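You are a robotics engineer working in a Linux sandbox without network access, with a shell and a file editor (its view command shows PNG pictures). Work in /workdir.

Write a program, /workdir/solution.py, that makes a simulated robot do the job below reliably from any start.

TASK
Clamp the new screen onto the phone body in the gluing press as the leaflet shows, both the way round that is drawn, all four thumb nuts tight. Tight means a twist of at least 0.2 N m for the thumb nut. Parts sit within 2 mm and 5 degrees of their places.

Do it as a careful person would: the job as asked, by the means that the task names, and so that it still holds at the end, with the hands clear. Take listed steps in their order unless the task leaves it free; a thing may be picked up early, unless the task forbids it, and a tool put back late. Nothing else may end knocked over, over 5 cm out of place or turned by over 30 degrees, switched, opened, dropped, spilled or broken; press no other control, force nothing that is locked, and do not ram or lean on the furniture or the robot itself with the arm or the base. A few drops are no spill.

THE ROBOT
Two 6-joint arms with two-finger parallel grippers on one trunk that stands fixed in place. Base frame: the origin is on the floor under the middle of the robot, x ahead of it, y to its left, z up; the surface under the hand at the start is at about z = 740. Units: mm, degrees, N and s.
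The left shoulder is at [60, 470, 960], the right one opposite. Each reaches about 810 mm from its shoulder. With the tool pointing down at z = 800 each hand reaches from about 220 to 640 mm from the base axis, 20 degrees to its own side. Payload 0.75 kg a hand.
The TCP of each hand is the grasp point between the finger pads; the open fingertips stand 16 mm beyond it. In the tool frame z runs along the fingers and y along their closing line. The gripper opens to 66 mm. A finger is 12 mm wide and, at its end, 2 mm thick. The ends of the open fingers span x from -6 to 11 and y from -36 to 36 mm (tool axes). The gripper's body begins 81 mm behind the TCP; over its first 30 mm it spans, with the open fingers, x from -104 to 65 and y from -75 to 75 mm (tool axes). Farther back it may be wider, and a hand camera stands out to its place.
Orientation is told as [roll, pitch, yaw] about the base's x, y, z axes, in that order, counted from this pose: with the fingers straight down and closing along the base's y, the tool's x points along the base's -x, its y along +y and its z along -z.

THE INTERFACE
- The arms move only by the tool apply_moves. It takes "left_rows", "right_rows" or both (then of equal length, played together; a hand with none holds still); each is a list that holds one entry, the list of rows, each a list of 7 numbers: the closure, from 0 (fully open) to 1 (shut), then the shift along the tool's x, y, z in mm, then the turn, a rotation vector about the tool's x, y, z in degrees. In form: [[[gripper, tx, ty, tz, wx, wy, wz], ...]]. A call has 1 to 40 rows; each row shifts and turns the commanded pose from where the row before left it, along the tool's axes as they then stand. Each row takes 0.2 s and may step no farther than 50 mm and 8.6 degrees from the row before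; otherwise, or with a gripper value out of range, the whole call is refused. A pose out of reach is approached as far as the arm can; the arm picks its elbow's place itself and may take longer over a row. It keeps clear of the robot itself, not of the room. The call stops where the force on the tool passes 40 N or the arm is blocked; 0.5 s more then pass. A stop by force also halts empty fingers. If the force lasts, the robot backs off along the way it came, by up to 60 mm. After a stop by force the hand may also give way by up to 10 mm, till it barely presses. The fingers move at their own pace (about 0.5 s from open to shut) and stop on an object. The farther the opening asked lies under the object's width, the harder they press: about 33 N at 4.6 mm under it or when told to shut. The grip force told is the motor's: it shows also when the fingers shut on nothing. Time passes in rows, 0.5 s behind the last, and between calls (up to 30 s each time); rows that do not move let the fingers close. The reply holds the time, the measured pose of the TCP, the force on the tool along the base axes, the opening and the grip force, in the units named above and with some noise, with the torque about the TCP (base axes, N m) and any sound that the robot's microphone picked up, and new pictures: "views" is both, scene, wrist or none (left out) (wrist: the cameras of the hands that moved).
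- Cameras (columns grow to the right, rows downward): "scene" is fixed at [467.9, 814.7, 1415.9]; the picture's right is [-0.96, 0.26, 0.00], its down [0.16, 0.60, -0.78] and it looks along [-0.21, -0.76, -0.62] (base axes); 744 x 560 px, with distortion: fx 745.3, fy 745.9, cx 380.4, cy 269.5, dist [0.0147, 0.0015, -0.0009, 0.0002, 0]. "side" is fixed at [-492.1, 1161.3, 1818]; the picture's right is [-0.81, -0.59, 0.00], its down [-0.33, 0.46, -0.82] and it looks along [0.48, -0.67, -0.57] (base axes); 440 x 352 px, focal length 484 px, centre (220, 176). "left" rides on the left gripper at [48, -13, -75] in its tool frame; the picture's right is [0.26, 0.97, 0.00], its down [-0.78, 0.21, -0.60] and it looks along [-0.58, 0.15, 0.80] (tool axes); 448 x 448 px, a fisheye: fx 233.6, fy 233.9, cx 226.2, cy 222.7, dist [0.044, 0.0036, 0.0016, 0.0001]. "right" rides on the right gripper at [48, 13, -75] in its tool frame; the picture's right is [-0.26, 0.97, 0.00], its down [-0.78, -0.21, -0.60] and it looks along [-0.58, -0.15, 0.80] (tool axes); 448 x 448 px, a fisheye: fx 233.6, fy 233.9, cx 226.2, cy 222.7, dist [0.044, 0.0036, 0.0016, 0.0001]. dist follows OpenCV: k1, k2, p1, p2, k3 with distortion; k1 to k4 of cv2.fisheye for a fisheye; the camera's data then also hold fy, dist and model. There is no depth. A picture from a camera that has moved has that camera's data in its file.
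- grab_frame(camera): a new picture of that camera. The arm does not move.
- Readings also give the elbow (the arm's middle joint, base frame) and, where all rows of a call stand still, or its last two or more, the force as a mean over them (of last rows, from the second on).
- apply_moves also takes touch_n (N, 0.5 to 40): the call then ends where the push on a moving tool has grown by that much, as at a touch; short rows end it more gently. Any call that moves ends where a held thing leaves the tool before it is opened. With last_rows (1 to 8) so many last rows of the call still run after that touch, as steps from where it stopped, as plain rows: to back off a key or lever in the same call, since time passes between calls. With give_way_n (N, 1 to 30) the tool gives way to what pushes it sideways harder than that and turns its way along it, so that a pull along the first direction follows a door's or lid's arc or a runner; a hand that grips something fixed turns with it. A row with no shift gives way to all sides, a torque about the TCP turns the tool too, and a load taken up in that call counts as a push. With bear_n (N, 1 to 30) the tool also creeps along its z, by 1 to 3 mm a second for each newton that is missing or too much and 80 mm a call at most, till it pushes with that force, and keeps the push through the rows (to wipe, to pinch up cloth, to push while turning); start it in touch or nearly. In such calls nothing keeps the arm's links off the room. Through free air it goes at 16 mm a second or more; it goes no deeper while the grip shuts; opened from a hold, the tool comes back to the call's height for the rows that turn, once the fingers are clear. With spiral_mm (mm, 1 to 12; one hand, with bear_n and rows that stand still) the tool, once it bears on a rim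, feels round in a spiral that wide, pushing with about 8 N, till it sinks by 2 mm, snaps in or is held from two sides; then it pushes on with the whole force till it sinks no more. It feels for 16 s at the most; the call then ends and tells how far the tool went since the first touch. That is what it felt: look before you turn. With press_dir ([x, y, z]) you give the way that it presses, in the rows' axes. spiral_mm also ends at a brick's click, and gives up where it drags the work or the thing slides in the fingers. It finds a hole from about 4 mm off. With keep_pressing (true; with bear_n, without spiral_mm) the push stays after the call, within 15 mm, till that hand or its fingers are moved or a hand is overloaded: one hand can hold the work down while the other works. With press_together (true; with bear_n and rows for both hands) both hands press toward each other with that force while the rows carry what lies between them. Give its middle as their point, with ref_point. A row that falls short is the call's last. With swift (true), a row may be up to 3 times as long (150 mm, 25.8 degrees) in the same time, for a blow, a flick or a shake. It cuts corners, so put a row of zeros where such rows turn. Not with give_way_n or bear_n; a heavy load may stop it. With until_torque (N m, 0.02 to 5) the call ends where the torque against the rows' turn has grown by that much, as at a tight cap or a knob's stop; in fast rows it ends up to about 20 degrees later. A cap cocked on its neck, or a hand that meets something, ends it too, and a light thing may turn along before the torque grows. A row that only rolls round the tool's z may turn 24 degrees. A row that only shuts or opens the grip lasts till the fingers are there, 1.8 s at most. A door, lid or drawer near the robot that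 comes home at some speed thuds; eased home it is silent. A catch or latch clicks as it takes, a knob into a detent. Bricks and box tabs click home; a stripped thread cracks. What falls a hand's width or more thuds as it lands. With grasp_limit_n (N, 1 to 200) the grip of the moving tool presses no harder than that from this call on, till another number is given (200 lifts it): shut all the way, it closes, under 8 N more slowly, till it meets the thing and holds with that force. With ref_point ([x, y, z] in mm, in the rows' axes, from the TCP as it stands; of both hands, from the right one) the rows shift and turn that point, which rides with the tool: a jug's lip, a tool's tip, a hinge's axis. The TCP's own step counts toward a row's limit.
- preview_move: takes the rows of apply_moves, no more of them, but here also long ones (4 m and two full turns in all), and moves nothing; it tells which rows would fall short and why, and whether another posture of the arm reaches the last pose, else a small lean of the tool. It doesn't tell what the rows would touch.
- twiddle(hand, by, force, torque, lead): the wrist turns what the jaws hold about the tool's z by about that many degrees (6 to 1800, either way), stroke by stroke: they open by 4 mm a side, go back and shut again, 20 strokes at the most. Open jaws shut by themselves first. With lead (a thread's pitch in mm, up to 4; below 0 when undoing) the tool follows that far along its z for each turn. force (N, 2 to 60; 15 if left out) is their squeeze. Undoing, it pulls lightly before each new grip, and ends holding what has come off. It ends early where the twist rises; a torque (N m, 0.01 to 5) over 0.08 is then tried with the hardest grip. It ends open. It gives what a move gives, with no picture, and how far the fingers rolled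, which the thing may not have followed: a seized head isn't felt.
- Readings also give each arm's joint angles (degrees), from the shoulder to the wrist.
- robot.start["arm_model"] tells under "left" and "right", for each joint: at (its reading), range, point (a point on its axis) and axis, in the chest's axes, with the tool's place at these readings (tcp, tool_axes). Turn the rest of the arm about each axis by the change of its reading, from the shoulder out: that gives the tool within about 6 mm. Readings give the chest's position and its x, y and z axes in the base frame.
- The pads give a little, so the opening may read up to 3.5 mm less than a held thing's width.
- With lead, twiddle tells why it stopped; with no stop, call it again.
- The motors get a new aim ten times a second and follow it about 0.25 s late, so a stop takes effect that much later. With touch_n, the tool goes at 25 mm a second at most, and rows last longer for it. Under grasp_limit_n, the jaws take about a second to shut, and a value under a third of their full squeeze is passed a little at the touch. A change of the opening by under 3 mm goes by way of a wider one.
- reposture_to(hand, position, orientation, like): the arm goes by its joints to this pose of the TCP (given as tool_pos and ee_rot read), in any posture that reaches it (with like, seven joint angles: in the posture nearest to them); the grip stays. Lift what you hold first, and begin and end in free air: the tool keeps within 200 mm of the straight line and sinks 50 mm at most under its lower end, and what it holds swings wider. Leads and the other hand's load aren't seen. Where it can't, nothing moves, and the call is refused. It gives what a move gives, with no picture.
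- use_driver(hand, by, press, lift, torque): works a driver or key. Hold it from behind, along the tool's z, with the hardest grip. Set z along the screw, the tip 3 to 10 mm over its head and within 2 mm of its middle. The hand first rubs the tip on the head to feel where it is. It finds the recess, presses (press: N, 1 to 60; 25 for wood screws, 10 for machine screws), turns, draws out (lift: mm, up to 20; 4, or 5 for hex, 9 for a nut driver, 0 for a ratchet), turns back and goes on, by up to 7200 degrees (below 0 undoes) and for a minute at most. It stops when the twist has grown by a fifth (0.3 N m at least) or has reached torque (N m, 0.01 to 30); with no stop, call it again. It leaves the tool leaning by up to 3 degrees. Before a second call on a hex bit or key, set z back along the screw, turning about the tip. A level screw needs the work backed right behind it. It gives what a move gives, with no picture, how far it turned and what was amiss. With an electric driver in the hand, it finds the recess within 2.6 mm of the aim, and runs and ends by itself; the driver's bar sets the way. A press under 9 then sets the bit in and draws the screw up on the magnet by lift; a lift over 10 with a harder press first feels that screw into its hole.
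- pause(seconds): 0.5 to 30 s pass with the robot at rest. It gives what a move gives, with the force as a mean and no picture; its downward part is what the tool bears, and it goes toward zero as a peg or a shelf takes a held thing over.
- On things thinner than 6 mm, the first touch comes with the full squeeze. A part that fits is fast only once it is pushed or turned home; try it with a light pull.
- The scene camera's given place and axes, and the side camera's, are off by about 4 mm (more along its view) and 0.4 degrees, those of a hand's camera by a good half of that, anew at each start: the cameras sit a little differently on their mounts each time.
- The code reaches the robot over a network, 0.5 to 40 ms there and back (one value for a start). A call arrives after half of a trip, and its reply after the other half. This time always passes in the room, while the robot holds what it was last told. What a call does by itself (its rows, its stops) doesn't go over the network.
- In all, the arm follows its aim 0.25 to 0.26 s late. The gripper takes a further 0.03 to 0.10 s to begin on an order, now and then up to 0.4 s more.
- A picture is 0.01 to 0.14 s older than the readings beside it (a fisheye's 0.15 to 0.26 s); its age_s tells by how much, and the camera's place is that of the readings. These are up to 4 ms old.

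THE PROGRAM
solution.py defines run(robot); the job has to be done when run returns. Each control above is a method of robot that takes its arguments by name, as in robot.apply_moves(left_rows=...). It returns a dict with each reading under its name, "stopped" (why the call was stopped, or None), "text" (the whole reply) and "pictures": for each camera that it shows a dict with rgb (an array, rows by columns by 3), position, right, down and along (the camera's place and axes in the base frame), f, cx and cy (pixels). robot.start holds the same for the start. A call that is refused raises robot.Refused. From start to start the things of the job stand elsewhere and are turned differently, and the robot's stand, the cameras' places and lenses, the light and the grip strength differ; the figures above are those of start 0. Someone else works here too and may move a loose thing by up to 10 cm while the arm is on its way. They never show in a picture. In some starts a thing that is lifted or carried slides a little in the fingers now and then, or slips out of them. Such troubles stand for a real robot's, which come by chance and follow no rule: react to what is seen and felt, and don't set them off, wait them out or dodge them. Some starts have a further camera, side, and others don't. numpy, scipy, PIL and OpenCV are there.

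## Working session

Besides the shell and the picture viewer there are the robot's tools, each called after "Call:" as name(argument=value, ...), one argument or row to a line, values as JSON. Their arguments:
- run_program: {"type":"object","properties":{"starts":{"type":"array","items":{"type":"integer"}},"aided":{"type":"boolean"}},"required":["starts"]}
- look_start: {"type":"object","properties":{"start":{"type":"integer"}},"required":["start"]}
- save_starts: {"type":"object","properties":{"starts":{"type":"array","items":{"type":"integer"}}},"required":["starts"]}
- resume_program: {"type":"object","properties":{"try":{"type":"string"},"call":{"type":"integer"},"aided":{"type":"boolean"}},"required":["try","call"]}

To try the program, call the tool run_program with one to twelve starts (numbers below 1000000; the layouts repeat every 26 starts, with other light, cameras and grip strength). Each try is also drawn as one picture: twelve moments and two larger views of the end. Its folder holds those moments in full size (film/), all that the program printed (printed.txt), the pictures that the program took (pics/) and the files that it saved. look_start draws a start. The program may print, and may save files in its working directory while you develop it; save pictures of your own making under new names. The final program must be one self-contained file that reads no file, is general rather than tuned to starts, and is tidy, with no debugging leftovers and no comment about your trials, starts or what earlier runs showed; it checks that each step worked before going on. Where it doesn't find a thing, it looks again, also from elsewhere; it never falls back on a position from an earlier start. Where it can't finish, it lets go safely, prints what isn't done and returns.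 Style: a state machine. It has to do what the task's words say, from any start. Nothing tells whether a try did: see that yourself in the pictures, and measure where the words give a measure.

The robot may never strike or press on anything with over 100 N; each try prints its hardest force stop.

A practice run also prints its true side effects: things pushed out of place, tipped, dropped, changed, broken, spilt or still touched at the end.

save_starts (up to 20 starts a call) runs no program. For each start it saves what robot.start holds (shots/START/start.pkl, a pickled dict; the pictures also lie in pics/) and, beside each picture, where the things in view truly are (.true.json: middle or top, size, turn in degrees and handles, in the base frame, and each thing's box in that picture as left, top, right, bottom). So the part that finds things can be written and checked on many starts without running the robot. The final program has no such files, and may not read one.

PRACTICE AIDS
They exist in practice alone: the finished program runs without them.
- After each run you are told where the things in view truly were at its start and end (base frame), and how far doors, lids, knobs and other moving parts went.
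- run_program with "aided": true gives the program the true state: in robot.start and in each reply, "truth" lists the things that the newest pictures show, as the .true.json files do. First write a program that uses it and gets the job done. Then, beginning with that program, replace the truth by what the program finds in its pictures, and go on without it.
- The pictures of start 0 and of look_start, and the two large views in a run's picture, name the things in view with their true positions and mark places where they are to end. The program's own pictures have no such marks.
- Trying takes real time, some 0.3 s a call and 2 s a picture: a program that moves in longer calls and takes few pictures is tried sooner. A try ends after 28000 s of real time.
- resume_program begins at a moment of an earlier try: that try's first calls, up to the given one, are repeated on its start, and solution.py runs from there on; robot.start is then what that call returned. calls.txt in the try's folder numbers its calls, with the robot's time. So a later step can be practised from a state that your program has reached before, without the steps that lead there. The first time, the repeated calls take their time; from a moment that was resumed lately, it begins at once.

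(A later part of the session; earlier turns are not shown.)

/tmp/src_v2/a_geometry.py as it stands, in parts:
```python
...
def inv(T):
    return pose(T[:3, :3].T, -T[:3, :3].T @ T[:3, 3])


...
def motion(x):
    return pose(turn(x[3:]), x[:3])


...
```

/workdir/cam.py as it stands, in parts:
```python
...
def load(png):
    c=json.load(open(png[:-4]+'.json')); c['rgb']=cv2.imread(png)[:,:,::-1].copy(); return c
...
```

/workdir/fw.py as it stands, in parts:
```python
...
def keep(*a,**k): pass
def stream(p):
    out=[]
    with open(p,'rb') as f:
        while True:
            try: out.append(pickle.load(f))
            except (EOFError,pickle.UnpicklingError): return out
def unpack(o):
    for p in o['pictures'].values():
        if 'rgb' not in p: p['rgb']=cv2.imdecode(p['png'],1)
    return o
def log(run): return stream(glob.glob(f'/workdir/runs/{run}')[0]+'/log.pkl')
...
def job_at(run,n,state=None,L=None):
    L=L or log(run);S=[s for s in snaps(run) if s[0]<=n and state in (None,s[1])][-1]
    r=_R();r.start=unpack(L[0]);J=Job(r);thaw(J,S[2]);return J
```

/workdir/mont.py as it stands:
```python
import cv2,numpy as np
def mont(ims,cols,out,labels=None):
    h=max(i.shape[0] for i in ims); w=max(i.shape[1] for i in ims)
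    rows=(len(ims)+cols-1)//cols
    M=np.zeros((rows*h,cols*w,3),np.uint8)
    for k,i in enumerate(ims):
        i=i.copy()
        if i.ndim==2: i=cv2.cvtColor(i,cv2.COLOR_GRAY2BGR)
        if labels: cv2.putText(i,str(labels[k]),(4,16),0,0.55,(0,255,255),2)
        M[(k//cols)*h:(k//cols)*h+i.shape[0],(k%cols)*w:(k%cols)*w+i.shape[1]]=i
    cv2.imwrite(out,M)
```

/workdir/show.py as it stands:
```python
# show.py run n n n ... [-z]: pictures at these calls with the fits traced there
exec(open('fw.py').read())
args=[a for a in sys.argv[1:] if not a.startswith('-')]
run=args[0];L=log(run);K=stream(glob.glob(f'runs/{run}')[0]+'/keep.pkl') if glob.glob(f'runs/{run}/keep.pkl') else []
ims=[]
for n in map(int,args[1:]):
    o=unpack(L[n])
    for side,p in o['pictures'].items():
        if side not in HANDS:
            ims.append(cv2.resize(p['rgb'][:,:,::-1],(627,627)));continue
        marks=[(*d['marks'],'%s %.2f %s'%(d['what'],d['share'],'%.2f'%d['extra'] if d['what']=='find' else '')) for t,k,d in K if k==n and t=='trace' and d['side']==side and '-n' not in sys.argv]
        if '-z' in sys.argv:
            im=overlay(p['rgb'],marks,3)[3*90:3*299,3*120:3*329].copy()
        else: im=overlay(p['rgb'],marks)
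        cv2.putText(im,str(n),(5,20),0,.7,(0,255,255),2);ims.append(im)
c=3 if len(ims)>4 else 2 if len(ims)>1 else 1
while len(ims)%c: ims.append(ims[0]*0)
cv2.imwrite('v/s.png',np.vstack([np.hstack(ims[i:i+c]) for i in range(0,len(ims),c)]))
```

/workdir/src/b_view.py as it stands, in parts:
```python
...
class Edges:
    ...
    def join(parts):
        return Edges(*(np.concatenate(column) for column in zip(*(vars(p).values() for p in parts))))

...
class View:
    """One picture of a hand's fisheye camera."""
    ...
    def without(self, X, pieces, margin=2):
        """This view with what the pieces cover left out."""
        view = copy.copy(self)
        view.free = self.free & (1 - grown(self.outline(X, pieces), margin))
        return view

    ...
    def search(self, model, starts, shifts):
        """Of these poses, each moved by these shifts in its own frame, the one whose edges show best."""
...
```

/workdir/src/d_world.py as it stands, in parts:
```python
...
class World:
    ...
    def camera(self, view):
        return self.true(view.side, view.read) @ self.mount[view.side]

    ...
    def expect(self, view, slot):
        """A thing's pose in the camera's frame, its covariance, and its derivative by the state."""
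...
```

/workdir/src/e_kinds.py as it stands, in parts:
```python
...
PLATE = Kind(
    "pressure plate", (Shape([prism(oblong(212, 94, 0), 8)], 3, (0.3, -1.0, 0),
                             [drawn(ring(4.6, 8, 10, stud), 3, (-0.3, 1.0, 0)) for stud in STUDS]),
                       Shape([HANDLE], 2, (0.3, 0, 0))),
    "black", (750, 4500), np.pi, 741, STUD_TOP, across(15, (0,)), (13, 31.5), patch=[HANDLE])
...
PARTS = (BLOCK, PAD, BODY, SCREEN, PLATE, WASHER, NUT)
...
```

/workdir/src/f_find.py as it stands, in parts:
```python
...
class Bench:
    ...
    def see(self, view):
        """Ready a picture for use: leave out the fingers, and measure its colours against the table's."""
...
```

Call:
run_program(
  starts=[21,3],
  aided=true,
)

```text
start 21: the program ran to its end; ended at 90 s after 84 calls; force stops 0; side effects: none; picture: runs/017_start21/film.png
truly, at the start (base frame, mm): press base middle [434.0, 59.0, 767.0], turned -93.0 degrees; corner block middle [280.0, -99.0, 753.0], turned -90.0 degrees; nylon washer middle [281.0, -162.0, 755.0], turned -90.0 degrees; corner block middle [410.0, -228.0, 753.0], turned 15.0 degrees; nylon washer middle [347.0, -162.0, 755.0], turned -90.0 degrees; corner block middle [414.0, -101.0, 753.0], turned 90.0 degrees; nylon washer middle [413.0, -162.0, 755.0], turned -90.0 degrees; corner block middle [583.0, -249.0, 748.0], turned -91.0 degrees; nylon washer middle [479.0, -162.0, 755.0], turned -90.0 degrees; silicone pad middle [306.0, 335.0, 755.0], turned -2.0 degrees; silicone pad middle [460.0, 329.0, 755.0], turned -2.0 degrees; phone body middle [457.0, 239.0, 757.0], turned 178.0 degrees; new screen middle [303.0, 245.0, 754.0], turned 178.0 degrees; pressure plate middle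 [277.0, 74.0, 756.0], turned -92.0 degrees; thumb nut middle [468.0, -231.0, 750.0], turned -124.0 degrees; thumb nut middle [270.0, -213.0, 752.0], turned 167.0 degrees
truly, at the end (base frame, mm): press base middle [434.0, 59.0, 767.0], turned -93.0 degrees; corner block middle [280.0, -99.0, 753.0], turned -90.0 degrees; nylon washer middle [281.0, -162.0, 755.0], turned -90.0 degrees; corner block middle [410.0, -228.0, 753.0], turned 15.0 degrees; nylon washer middle [347.0, -162.0, 755.0], turned -90.0 degrees; corner block middle [414.0, -101.0, 753.0], turned 90.0 degrees; nylon washer middle [413.0, -162.0, 755.0], turned -90.0 degrees; corner block middle [583.0, -249.0, 748.0], turned -91.0 degrees; nylon washer middle [479.0, -162.0, 755.0], turned -90.0 degrees; silicone pad middle [306.0, 335.0, 755.0], turned -2.0 degrees; silicone pad middle [460.0, 329.0, 755.0], turned -2.0 degrees; phone body middle [457.0, 239.0, 757.0], turned 178.0 degrees; new screen middle [303.0, 245.0, 754.0], turned 178.0 degrees; pressure plate middle [277.0, 74.0, 756.0], turned -92.0 degrees; thumb nut middle [468.0, -231.0, 750.0], turned -124.0 degrees; thumb nut middle [270.0, -213.0, 752.0], turned 167.0 degrees
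left A down [2.6 5.4 2.  1.8 4.  4.  3.9 2.6 2.4] side [0.3 0.9 1.1 0.7 0.9 0.3 0.5 0.2 0.2] 
left B down [3.6 6.9 2.4 2.9 2.9 1.8 1.8 5.4 3.5] side [0.4 0.7 0.5 0.3 0.7 1.  0.4 0.2 1.1] 
left C down [6.6 0.6 3.9 4.4 1.1 4.2 4.7 0.5 5.9] side [0.5 0.4 0.2 0.7 0.7 0.2 1.1 0.8 0.8] 0.6999999999999993
left D down [5.3 2.5 5.  2.5 2.6 2.7 1.7 2.3 5.2] side [0.3 0.3 0.7 0.2 0.3 0.2 0.1 0.9 1.2] 
right A down [5.7 2.3 2.7 5.2 1.1 4.1 0.7 4.6 3.8] side [0.5 0.2 0.8 0.4 0.4 0.3 0.7 0.6 1. ] 
right B down [4.9 2.6 5.4 0.3 3.2 4.  2.6 5.  1.4] side [0.4 0.1 0.6 0.3 0.3 0.3 0.1 0.4 0.5] 
right C down [5.2 2.8 1.1 5.  3.2 2.4 4.5 0.1 2.8] side [2.  0.7 0.4 0.3 0.6 0.5 0.4 0.2 0.8] 0.7000000000000028
right D down [5.2 4.7 1.  4.5 3.9 2.7 0.2 3.5 3. ] side [0.2 0.7 0.5 0.4 0.7 0.3 0.7 0.3 0.9] 
cpu 1 s

start 3: the program ran to its end; ended at 90 s after 84 calls; force stops 0; side effects: none; picture: runs/017_start3/film.png
truly, at the start (base frame, mm): press base middle [465.0, 22.0, 767.0], turned -87.0 degrees; corner block middle [286.0, -277.0, 753.0], turned 137.0 degrees; nylon washer middle [281.0, -212.0, 755.0], turned -90.0 degrees; corner block middle [441.0, -303.0, 748.0], turned -27.0 degrees; nylon washer middle [347.0, -212.0, 755.0], turned -90.0 degrees; corner block middle [359.0, -300.0, 748.0], turned 57.0 degrees; nylon washer middle [413.0, -212.0, 755.0], turned -90.0 degrees; corner block middle [426.0, -128.0, 753.0], turned -29.0 degrees; nylon washer middle [479.0, -212.0, 755.0], turned -90.0 degrees; silicone pad middle [308.0, 275.0, 755.0], turned 0.0 degrees; silicone pad middle [462.0, 275.0, 755.0], turned 0.0 degrees; phone body middle [462.0, 185.0, 757.0], turned -180.0 degrees; new screen middle [308.0, 185.0, 754.0], turned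 -180.0 degrees; pressure plate middle [267.0, 12.0, 756.0], turned -88.0 degrees; thumb nut middle [617.0, -313.0, 747.0], turned -114.0 degrees; thumb nut middle [552.0, -288.0, 747.0], turned 148.0 degrees
truly, at the end (base frame, mm): press base middle [465.0, 22.0, 767.0], turned -87.0 degrees; corner block middle [286.0, -277.0, 753.0], turned 137.0 degrees; nylon washer middle [281.0, -212.0, 755.0], turned -90.0 degrees; corner block middle [441.0, -303.0, 748.0], turned -27.0 degrees; nylon washer middle [347.0, -212.0, 755.0], turned -90.0 degrees; corner block middle [359.0, -300.0, 748.0], turned 57.0 degrees; nylon washer middle [413.0, -212.0, 755.0], turned -90.0 degrees; corner block middle [426.0, -128.0, 753.0], turned -29.0 degrees; nylon washer middle [479.0, -212.0, 755.0], turned -90.0 degrees; silicone pad middle [308.0, 275.0, 755.0], turned 0.0 degrees; silicone pad middle [462.0, 275.0, 755.0], turned 0.0 degrees; phone body middle [462.0, 185.0, 757.0], turned -180.0 degrees; new screen middle [308.0, 185.0, 754.0], turned -180.0 degrees; pressure plate middle [267.0, 12.0, 756.0], turned -88.0 degrees; thumb nut middle [617.0, -313.0, 747.0], turned -114.0 degrees; thumb nut middle [552.0, -288.0, 747.0], turned 148.0 degrees
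left A down [3.4 2.8 2.2 2.1 2.4 5.9 1.8 4.2 3.1] side [1.6 0.8 0.2 0.5 0.9 1.2 0.9 0.6 0.1] 
left B down [6.9 4.1 2.5 4.2 1.9 3.6 2.1 2.3 2.8] side [0.8 0.  0.4 0.4 0.6 0.5 1.4 0.8 0.4] 
left C down [4.5 2.3 3.9 5.6 0.5 4.7 3.3 3.1 2.3] side [1.3 0.4 0.5 0.8 0.4 1.  0.6 1.  0.7] 0.6999999999999993
left D down [7.  2.7 3.9 2.8 1.8 1.8 3.4 3.8 0.7] side [1.1 0.7 1.2 0.6 0.2 0.1 0.6 0.4 0.8] 
right A down [ 9.7 -0.7  2.3  1.2  1.   5.7  0.7  3.8  2.8] side [2.5 1.1 0.8 0.8 0.1 1.5 0.9 0.1 0.4] 
right B down [1.4 3.  0.9 3.9 5.3 3.3 1.9 2.2 1.2] side [0.9 0.4 0.3 0.8 0.2 0.6 0.5 0.4 0.4] 
right C down [10.4  0.7 -0.1  3.2  2.2  5.   1.2  2.5  6.5] side [2.4 1.1 0.1 0.2 0.5 0.6 0.4 0.3 0.8] 0.7000000000000028
right D down [1.3 1.6 0.1 3.  5.  2.7 3.3 2.  0.5] side [0.3 0.2 0.2 0.1 0.1 1.  0.6 0.4 0.2] 
cpu 1 s
```

```bash
cd /workdir && cat > stat.py <<'E'
# stat.py RUNGLOB: one line per carry
import re,glob,sys
for f in sorted(glob.glob('/workdir/runs/%s/notes.txt'%sys.argv[1])):
    out=[];cur=None;t0=0
    for l in open(f):
        w=l.split();t=int(w[1][:-1])
        if w[2]=='plan': kind=re.match(r'[a-z ]+',' '.join(w[3:])).group().split()[-1][:3];side='L' if ' left ' in l else 'R';lean=re.search(r'lean (\d+)',l).group(1)
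        if w[2]=='STATE':
            s=w[3]
            if s=='grasp': out.append('\n' *0+' | %d %s%s%s:'%(int(w[0]),kind,side,lean))
            elif s in('lay_down','seek','survey','recover','seek_press','screw','tighten','drag'): out.append(' '+s.upper()[:6]+('@%s'%w[0] if s not in('lay_down',) else ''))
        elif w[2]=='feel': out.append('f')
        elif w[2]=='not' : out.append('X')
        elif w[2]=='seated': out.append('v')
        elif w[2]=='first': out.append('s')
        elif w[2]=='TROUBLE': out.append(' !'+' '.join(w[4:9]))
    print(f.split('/')[-2],'%ds'%t,''.join(out));print()
E
mv stat.py st.py; python st.py '016*'
```

```text
016_start21 1826s  SURVEY@2 | 11 bloR0:v | 33 bloL7:v | 59 bloR7:v | 81 bloR7: LAY_DO | 102 bloL0:v | 128 padL0:v | 148 bodL0:v | 167 scrL0:v SEEK@187 | 189 scrL0:v | 210 padL7:v | 228 plaL0:v | 249 wasR0: LAY_DO | 267 wasL0:v | 298 wasR0:ffffXffffXffffXffffXv | 376 wasR7:v | 398 wasL21:ffffXffffXffffXffffXffffXffffX LAY_DO | 494 wasL21:ffffXfXffffXffffXffffXffffX LAY_DO | 593 wasL21:fv SEEK@618 SEEK@622 SEEK@626 SEEK@630 | 634 wasL7:fv | 662 nutR0: LAY_DO | 680 nutL0:sv SCREW@702 | 742 nutR0: LAY_DO | 764 nutL0:sv SCREW@789 | 830 nutR0:sv SCREW@860 | 900 nutR14:sv SCREW@921 TIGHTE@1002 TIGHTE@1027 TIGHTE@1055 TIGHTE@1070 TIGHTE@1093 TIGHTE@1104 TIGHTE@1116

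016_start24 986s  SURVEY@2 | 12 bloL0:v | 35 bloL7:v | 61 bloR14:v | 84 bloR21:v | 110 padL0:fv | 135 bodL0:fv | 160 scrL0:v | 182 padL7:v | 204 plaL0: !pressure plate is not where RECOVE@205 | 208 plaL0:v | 232 wasR7:v | 253 wasL14:v | 275 wasR14:v | 296 wasL21:v | 318 nutL14:sv SCREW@340 | 381 nutR14:sv SCREW@400 !left arm was stopped: stopped RECOVE@442 SCREW@445 !right arm was stopped: stopped RECOVE@459 !right arm was stopped: stopped RECOVE@463 !right arm was stopped: stopped RECOVE@467 !right arm was stopped: stopped RECOVE@471 !right arm was stopped: stopped RECOVE@475 | 479 nutR33: SEEK_P@492 LAY_DO !thumb nut is out of RECOVE@504 | 507 nutR21: !thumb nut is not where RECOVE@508 | 511 nutR27: SEEK_P@521 LAY_DO | 535 nutR33: SEEK_P@547 SEEK_P@550 LAY_DO

016_start3 1344s  SURVEY@2 | 11 bloR0:v | 31 bloR7:v | 53 bloR27:ffffXfv SURVEY@99 SURVEY@107 | 118 bloL33:v | 138 padL7:v | 158 bodL7:fv | 183 scrL7:v | 202 padL7:v SURVEY@222 SURVEY@229 SURVEY@237 | 247 plaL7:v | 269 wasR7: !washer is not in the RECOVE@274 SEEK@277 | 279 wasR7: LAY_DO | 296 wasL0:v | 320 wasR0:v SEEK@346 | 350 wasR7: SEEK_P@359v SURVEY@372 SURVEY@380 SURVEY@388 | 397 wasR27: !washer is not where it RECOVE@398 | 401 wasR27: !right arm was stopped: stopped RECOVE@409 | 413 wasR7: LAY_DO | 430 wasL0:v | 454 nutR0:XXsXXsXsX LAY_DO | 575 nutR0: SEEK_P@584 SEEK_P@586XXsv SEEK@629 | 631 nutR0: SEEK_P@640 SEEK_P@642 SEEK_P@644 SEEK_P@646 SEEK_P@648 SEEK_P@650 SEEK_P@652 LAY_DO
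```

```bash
cd /workdir && awk '$1>=178 && $1<=190' runs/016_start21/notes.txt | cut -c1-125 | grep -v "aim\|lower"; awk '$1>=203 && $1<=208' runs/016_start24/notes.txt | cut -c1-125 | grep -v "aim\|lower"; grep loose runs/016_start3/notes.txt | cut -c1-900 | head -5;  python show.py 016_start21 185 186 187 188; cp v/s.png v/s1.png; python show.py 016_start24 204 205; cp v/s.png v/s2.png; python show.py 016_start3 223 224 225 227 228 229
```

```text
182 304s    seated [-0.62  0.62 -4.04  0.09  0.09 -0.22]
185 307s STATE check
185 307s    follow press 0.98 167 [-0.26 -0.45  0.49 -0.1   0.01 -0.03]
185 307s    check screen 1.00 303 [ 0.59  0.9   3.09  1.6  -0.53  1.3 ]
186 308s    follow press 1.00 146 [ 0.42 -0.18 -0.37  0.03 -0.13 -0.04]
186 308s    check screen 0.95 255 [ 0.88  0.96  2.85  1.42 -0.51  1.27]
187 310s    follow press 0.98 194 [-1.31 -0.43 -0.67 -0.21  0.31  0.07]
187 310s    check screen 0.97 295 [ 0.23  0.75  2.81  1.79 -0.44  1.41]
187 310s STATE seek
188 314s    follow press 0.96 185 [ 0.6  -0.26  0.35  0.1  -0.18  0.13]
188 314s    in place? [0. 0.]
188 314s    follow press 0.96 185 [0.03 0.   0.03 0.05 0.01 0.02]
188 314s    check screen 0.87 250 [ 0.33  1.29  2.29  1.62 -0.75  1.32]
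188 314s STATE choose
188 314s plan screen [437.98  61.83 769.14] left cost 0.1 lean 0 width 58 place [0. 0.]
188 314s STATE approach
189 325s    found off by [-1.09  0.64  1.02] lean 1
189 325s plan screen [436.88  62.47 770.16] left cost 0.1 lean 0 width 58 place [0. 0.]
189 325s STATE grasp
190 328s    follow screen 0.99 300 [ 0.54  0.49 -0.35  0.47 -0.15  0.16]
203 321s STATE check
203 321s    follow press 1.00 207 [ 0.4  -0.13  0.93  0.1  -0.13  0.11]
203 321s    check silicone pad 0.71 107 [-0.45  0.26 -0.1  -0.24 -0.03  0.5 ]
203 321s STATE choose
203 321s plan pressure plate [259.84  84.47 741.66] left cost 0.1 lean 0 width 15 place [0. 0.]
203 321s STATE approach
204 323s    found off by [ 6.22 22.81 -1.61] lean 0
204 323s plan pressure plate [266.06 107.28 740.04] left cost 0.1 lean 0 width 15 place [0. 0.]
204 323s STATE grasp
205 325s    follow pressure plate 0.51 115 [ 0.08  0.1  -0.41  0.01  0.01  0.06]
205 325s TROUBLE the pressure plate is not where it was
205 325s STATE recover
207 327s STATE choose
207 327s plan pressure plate [266.06 107.28 740.04] left cost 0.7 lean 0 width 15 place [0. 0.]
207 327s STATE approach
208 334s    found off by [-1.72 14.85  0.09] lean 0
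208 334s plan pressure plate [264.34 122.13 740.14] left cost 0.7 lean 0 width 15 place [0. 0.]
208 334s STATE grasp
10 47s loose [('block', [448.0, -298.0, 742.0], 1.6), ('block', [362.0, -294.0, 742.0], 1.4), ('block', [330.0, 198.0, 744.0], 1.4), ('block', [285.0, -275.0, 742.0], 1.4), ('e pad', [296.0, 274.0, 752.0], 1.8), ('e pad', [450.0, 275.0, 752.0], 1.7), (' body', [449.0, 184.0, 754.0], 1.5), ('creen', [295.0, 184.0, 753.0], 1.7), ('asher', [280.0, -209.0, 752.0], 1.6), ('asher', [415.0, -207.0, 753.0], 1.5), ('asher', [347.0, -208.0, 752.0], 1.5), ('asher', [481.0, -206.0, 753.0], 1.4), ('b nut', [365.0, -153.0, 741.0], 1.7), ('b nut', [558.0, -281.0, 741.0], 1.7), ('b nut', [309.0, -168.0, 743.0], 1.6), ('b nut', [625.0, -306.0, 741.0], 1.6)]
107 219s loose [('block', [427.0, -122.0, 743.0], 1.2), ('e pad', [302.0, 280.0, 752.0], 1.8), ('e pad', [458.0, 282.0, 753.0], 1.7), (' body', [458.0, 192.0, 754.0], 1.5), ('creen', [303.0, 190.0, 753.0], 1.7), ('asher', [281.0, -207.0, 752.0], 1.5), ('asher', [414.0, -206.0, 753.0], 1.5), ('asher', [347.0, -207.0, 751.0], 1.5), ('asher', [480.0, -205.0, 752.0], 1.4), ('b nut', [367.0, -149.0, 741.0], 1.7), ('b nut', [310.0, -166.0, 743.0], 1.7), ('b nut', [557.0, -281.0, 741.0], 1.7), ('b nut', [623.0, -306.0, 741.0], 1.6)]
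115 258s loose [('block', [430.0, -120.0, 742.0], 1.5), ('e pad', [302.0, 280.0, 752.0], 1.8), ('e pad', [456.0, 283.0, 753.0], 1.8), (' body', [457.0, 192.0, 753.0], 1.5), ('creen', [303.0, 190.0, 752.0], 1.7), ('asher', [415.0, -206.0, 753.0], 1.5), ('asher', [348.0, -206.0, 752.0], 1.5), ('asher', [282.0, -207.0, 752.0], 1.5), ('asher', [481.0, -205.0, 753.0], 1.4), ('b nut', [366.0, -149.0, 742.0], 1.7), ('b nut', [558.0, -281.0, 741.0], 1.7), ('b nut', [310.0, -165.0, 744.0], 1.6), ('b nut', [622.0, -305.0, 741.0], 1.6)]
229 456s loose [('asher', [281.0, -207.0, 752.0], 1.6), ('asher', [414.0, -204.0, 753.0], 1.5), ('asher', [347.0, -206.0, 752.0], 1.5), ('asher', [480.0, -203.0, 753.0], 1.4), ('b nut', [365.0, -150.0, 741.0], 1.7), ('b nut', [310.0, -165.0, 743.0], 1.7), ('b nut', [558.0, -279.0, 741.0], 1.7), ('b nut', [624.0, -304.0, 741.0], 1.6)]
237 489s loose [('asher', [414.0, -205.0, 754.0], 1.6), ('asher', [281.0, -206.0, 752.0], 1.5), ('asher', [347.0, -205.0, 751.0], 1.5), ('asher', [481.0, -204.0, 753.0], 1.5), ('b nut', [365.0, -148.0, 742.0], 1.7), ('b nut', [557.0, -280.0, 741.0], 1.7), ('b nut', [310.0, -165.0, 744.0], 1.6), ('b nut', [623.0, -305.0, 741.0], 1.6)]
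```

View /workdir/v/s1.png

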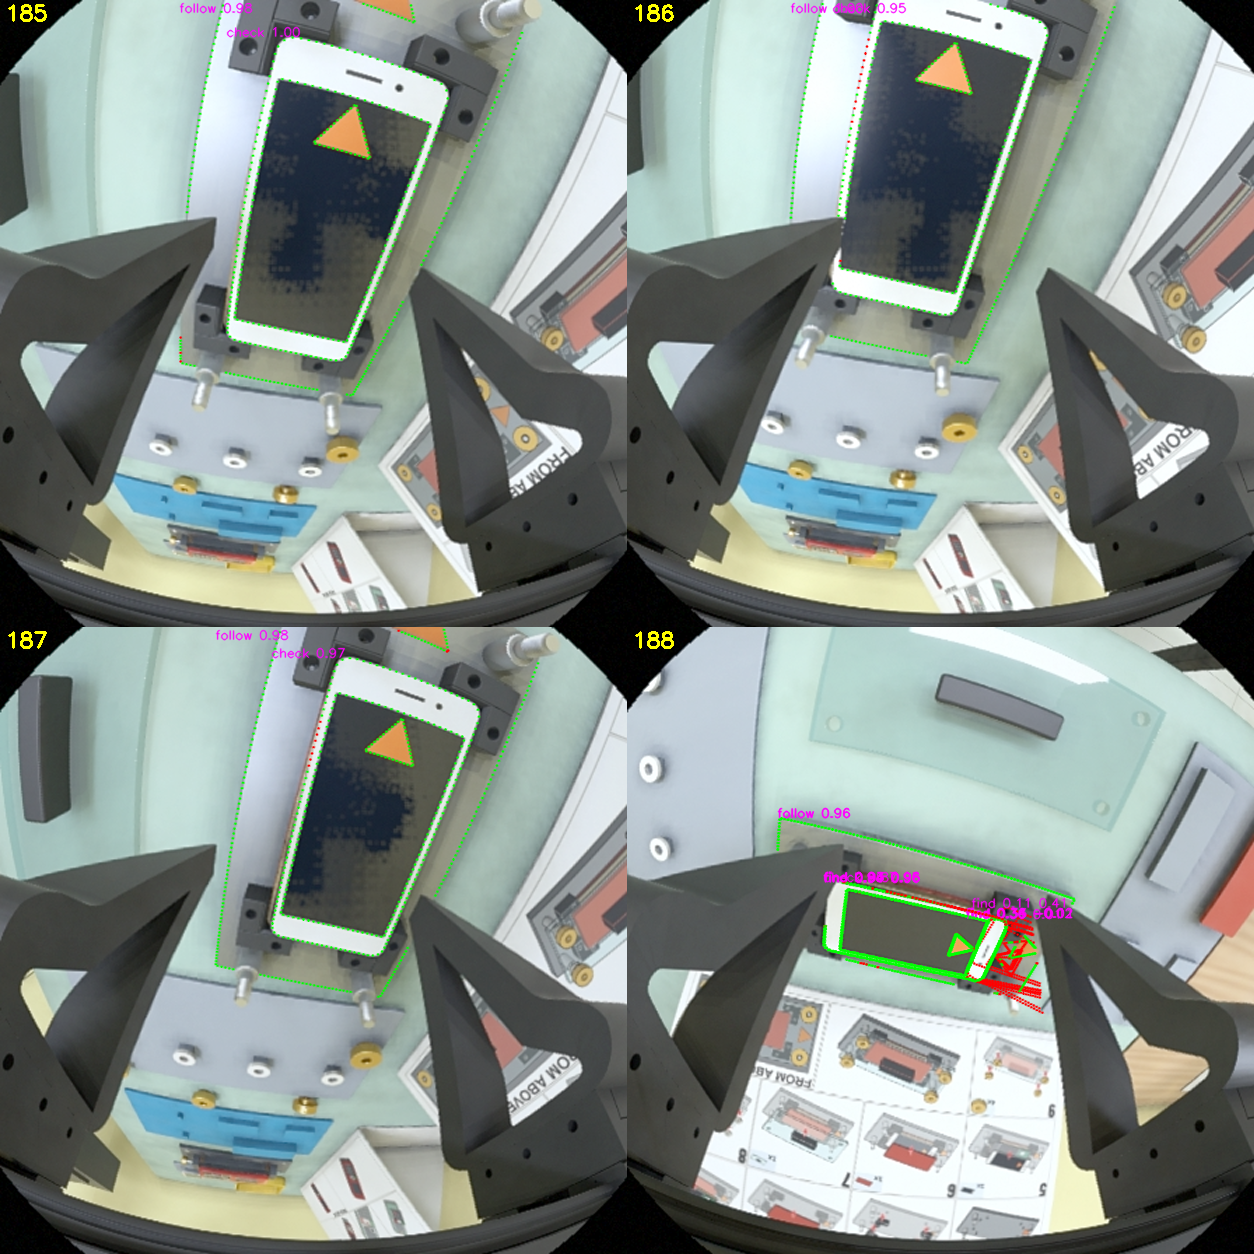

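View /workdir/v/s.png

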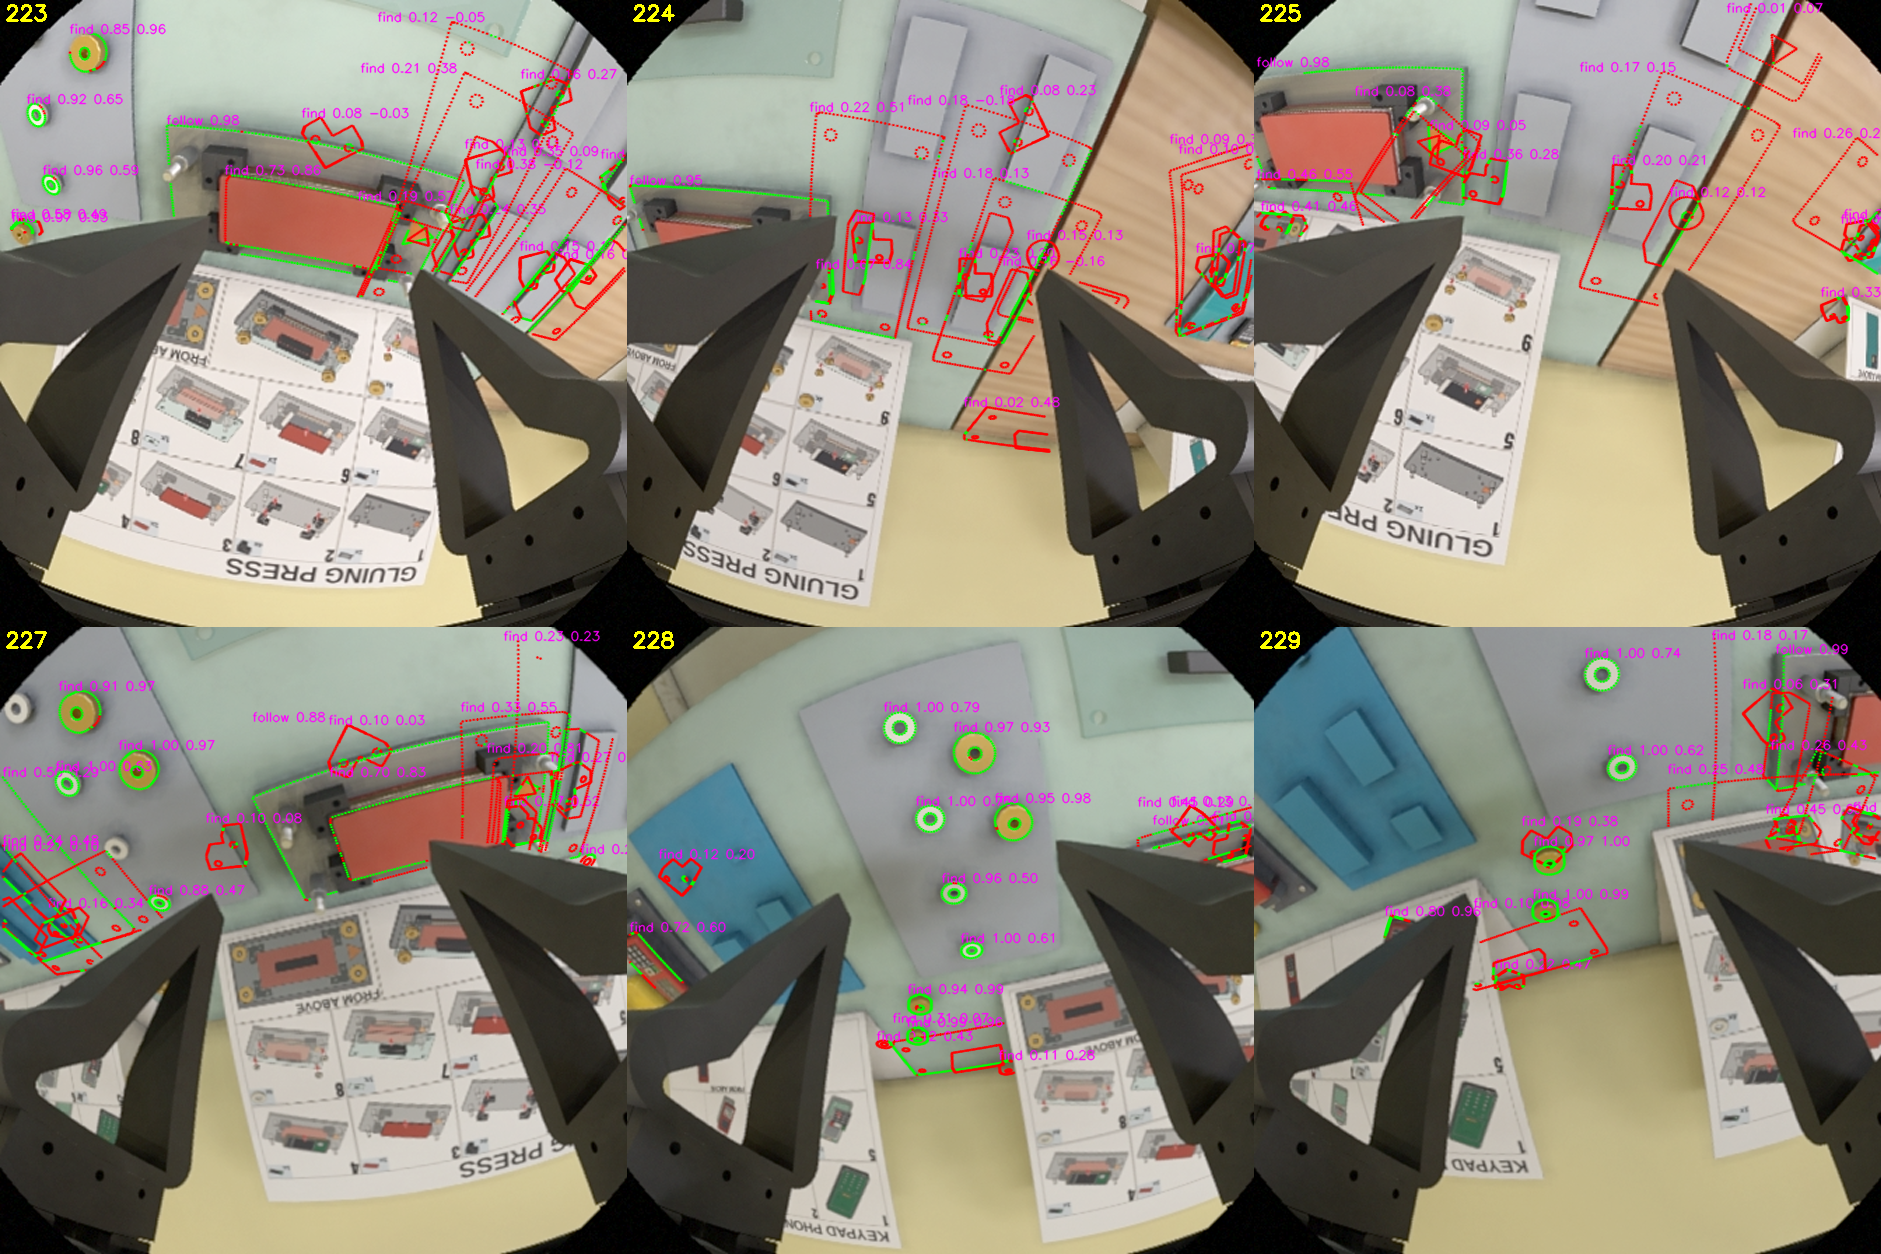

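View /workdir/v/s2.png

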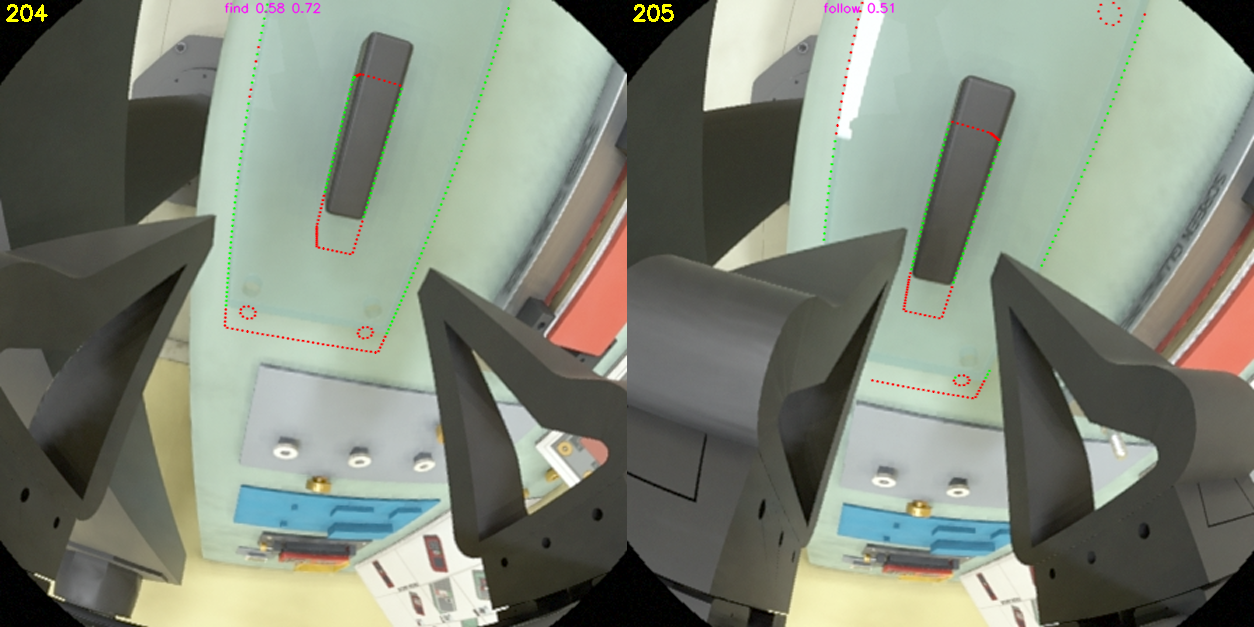

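```bash
cd /workdir && python show.py 016_start3 4 8 9 10
```

```text
(no output)
```

View /workdir/v/s.png

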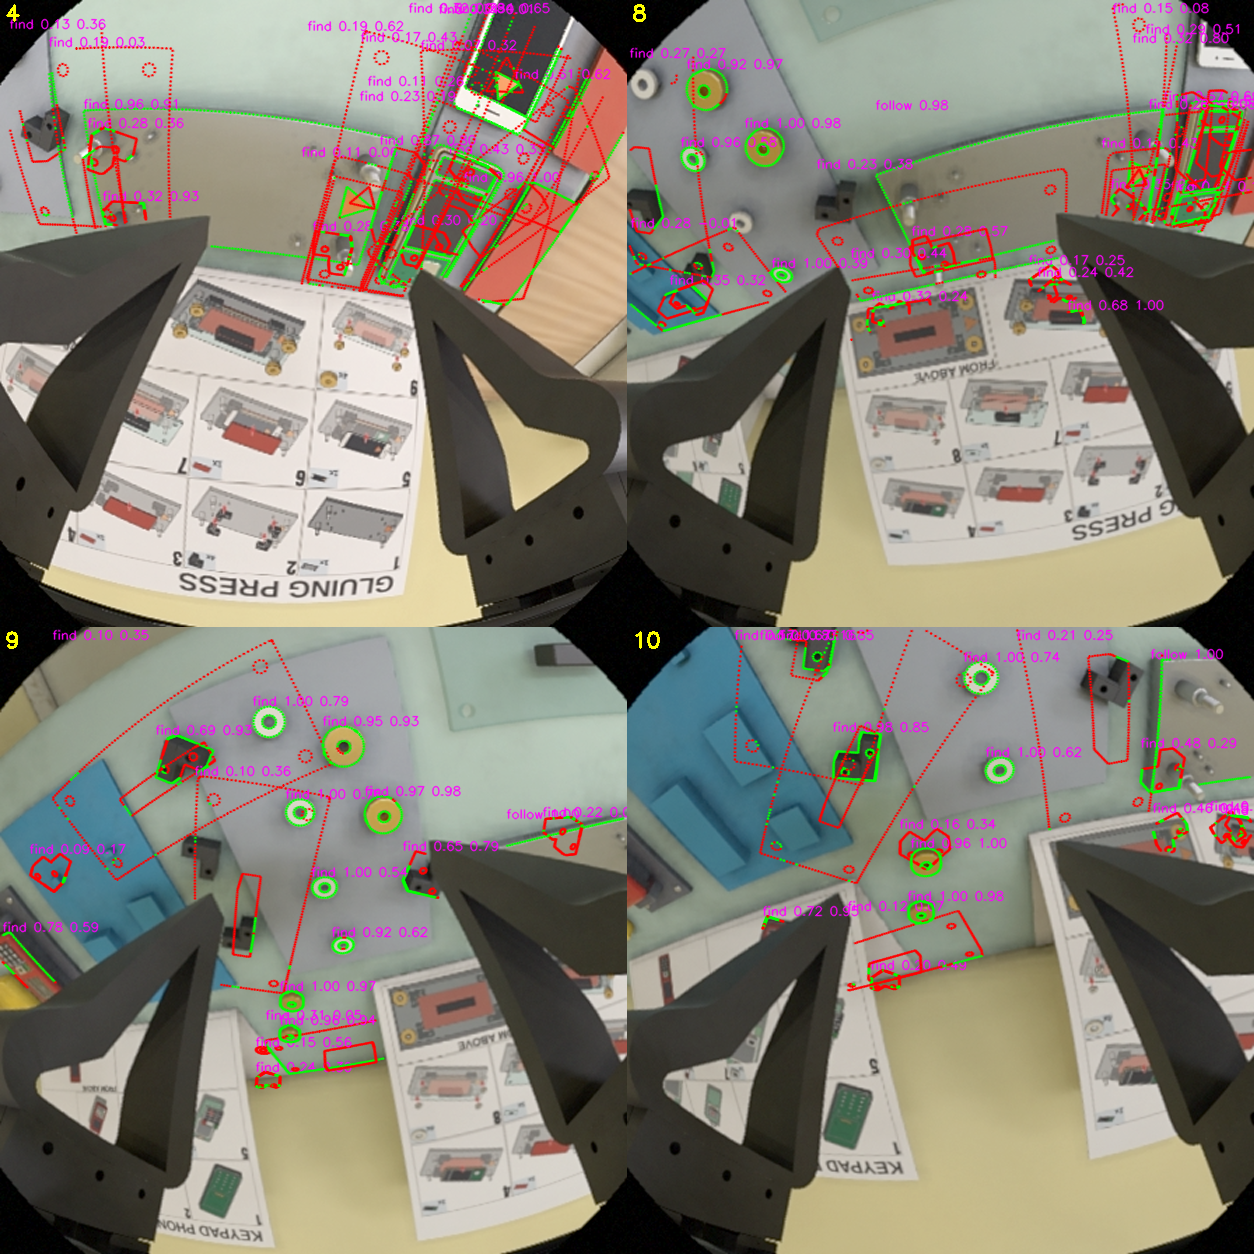

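```bash
cd /workdir && cat t47.py; echo ------; cat t51.py
```

```text
exec(open('fw.py').read())
# dataset: pictures with the plate on, with the state at that time
D=[]
for run in ['014_start16','014_start21','014_start3','014_start24','014_start8','014_start13']:
    L=log(run);K=stream(f'runs/{run}/keep.pkl');S=snaps(run)
    for t,n,d in K:
        if t!='trace' or d['what']!='follow' or d['kind']!='press' or d['count']<15: continue
        s=[x for x in S if x[0]<n][-1]
        J=job_at(run,n-1,None,L)
        placed=list(J.bench.placed.values())
        if not any(p.kind is PLATE for p in placed): continue
        v=J.bench.see(View(d['side'],unpack(L[n])))
        hold=[e for tt,k,e in K if k==n and tt=='trace' and e['what']=='hold']
        kind=None
        if hold:
            kind={k.name:k for k in PARTS}[hold[0]['kind']]
            raw=v
            v=v.without(hold[0]['X'],kind.pieces)
        X0=d['X']@inv(motion(d['extra']))
        S0=J.world.expect(v,'press')[1]
        D.append(dict(run=run,n=n,side=d['side'],X=d['X'],X0=X0,S=S0,placed=[(p.kind.name,p.pose) for p in placed],share=d['share'],
           reply={k:v_ for k,v_ in L[n].items() if k!='truth'},free=v.free,hold=(kind.name,hold[0]['X'],raw.free) if hold else None,cam=J.world.camera(v),truth=L[n].get('truth')))
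    print(run,len(D))
pickle.dump(D,open('glass.pkl','wb'))
------
exec(open('fw.py').read())
D=pickle.load(open('glass.pkl','rb'))
KN={k.name:k for k in PARTS}
ims=[];rows=[]
for d in D:
    if d['run'][9:] not in('16','21','3') or not (d['hold'] or d['n'] in (246,273,294,339,386)): continue
    v=View(d['side'],unpack(d['reply']));v.free=d['free']
    placed=[Thing(KN[n],T if n!='pressure plate' else pose(p=(0,0,35))) for n,T in d['placed']]
    t0=time.time()
    A=assembly(placed,[t.pose for t in placed if t.kind is PLATE][0])
    X0,S=d['X0'],d['S']+spread(.5,.5,.5,.2,.2,.2)
    X=v.search(A,[X0],lattice(4,1.5,(-1.3,0,1.3)))
    fit=v.fit(A,X0,S,X,(4,3,2,2))
    T=inv(X0)@fit.X
    print(d['run'],d['n'],d['side'],'%.2f -> %.2f'%(d['share'],fit.share),fit.count,motion_of(T)/[1,1,1,DEG,DEG,DEG],'%.1fs'%(time.time()-t0))
    if d['run'][9:]=='16' and d['n'] in (283,372,398,258): ims.append(overlay(v.lens['rgb'],[(*fit.debug[:2],'')],2)[:480,130:760])
cv2.imwrite('v/s.png',np.vstack([np.hstack(ims[:2]),np.hstack(ims[2:4])]))
```

```bash
cd /workdir && cat > t57.py <<'E'
exec(open('fw.py').read())
# dataset: pictures with the plate on
D=[]
for run in sys.argv[1:]:
    L=log(run);K=stream(f'runs/{run}/keep.pkl');seen=set();last=None
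    for t,n,d in K:
        if t!='trace' or d['what']!='follow' or d['kind']!='press' or n in seen: continue
        seen.add(n)
        J=job_at(run,n-1,None,L)
        placed=list(J.bench.placed.values())
        if not any(p.kind is PLATE for p in placed): continue
        v=J.bench.see(View(d['side'],unpack(L[n])))
        if any(np.abs(e['read']-v.read)[:3,3].max()<5 and np.abs(e['read']-v.read)[:3,:3].max()<.15 and e['run']==run and len(e['placed'])==len(placed) for e in D): continue
        hold=[e for tt,k,e in K if k==n and tt=='trace' and e['what']=='hold']
        if hold:
            kind={k.name:k for k in PARTS}[hold[0]['kind']]
            v=v.without(hold[0]['X'],kind.pieces)
        X0=d['X']@inv(motion(d['extra']))
        S0=J.world.expect(v,'press')[1]
        r={k:v_ for k,v_ in L[n].items() if k!='truth'};r['pictures']={k:{a:b for a,b in p.items() if a!='rgb'} for k,p in r['pictures'].items()}
        D.append(dict(run=run,n=n,side=d['side'],X=d['X'],X0=X0,S=S0,read=v.read,placed=[(p.kind.name,p.pose) for p in placed],share=d['share'],
           reply=r,free=v.free,hold=hold[0]['kind'] if hold else None,cam=J.world.camera(v)))
    print(run,len(D))
pickle.dump(D,open('glass.pkl','wb'))
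E
python t57.py 014_start16 014_start21 014_start3 014_start24 014_start8 014_start13 016_start21 016_start3 016_start24
cat > t58.py <<'E'
exec(open('fw.py').read())
D=pickle.load(open('glass.pkl','rb'))
ims=[]
for run in sorted({d['run'] for d in D}):
    E=[d for d in D if d['run']==run and d['hold']]
    for d in E[1::max(1,len(E)//3)][:3]:
        im=unpack(d['reply'])['pictures'][d['side']]['rgb'][:300,60:390,::-1].copy()
        im=cv2.resize(im,None,fx=1.2,fy=1.2,interpolation=cv2.INTER_CUBIC)
        cv2.putText(im,'%s %d'%(run[:3]+run[9:],d['n']),(5,15),0,.5,(0,0,255),1);ims.append(im)
while len(ims)%5: ims.append(ims[0]*0)
cv2.imwrite('v/s.png',np.vstack([np.hstack(ims[i:i+5]) for i in range(0,len(ims),5)]))
E
python t58.py
```

```text
014_start16 11
014_start21 32
014_start3 77
014_start24 107
014_start8 146
014_start13 181
016_start21 237
016_start3 280
016_start24 310
```

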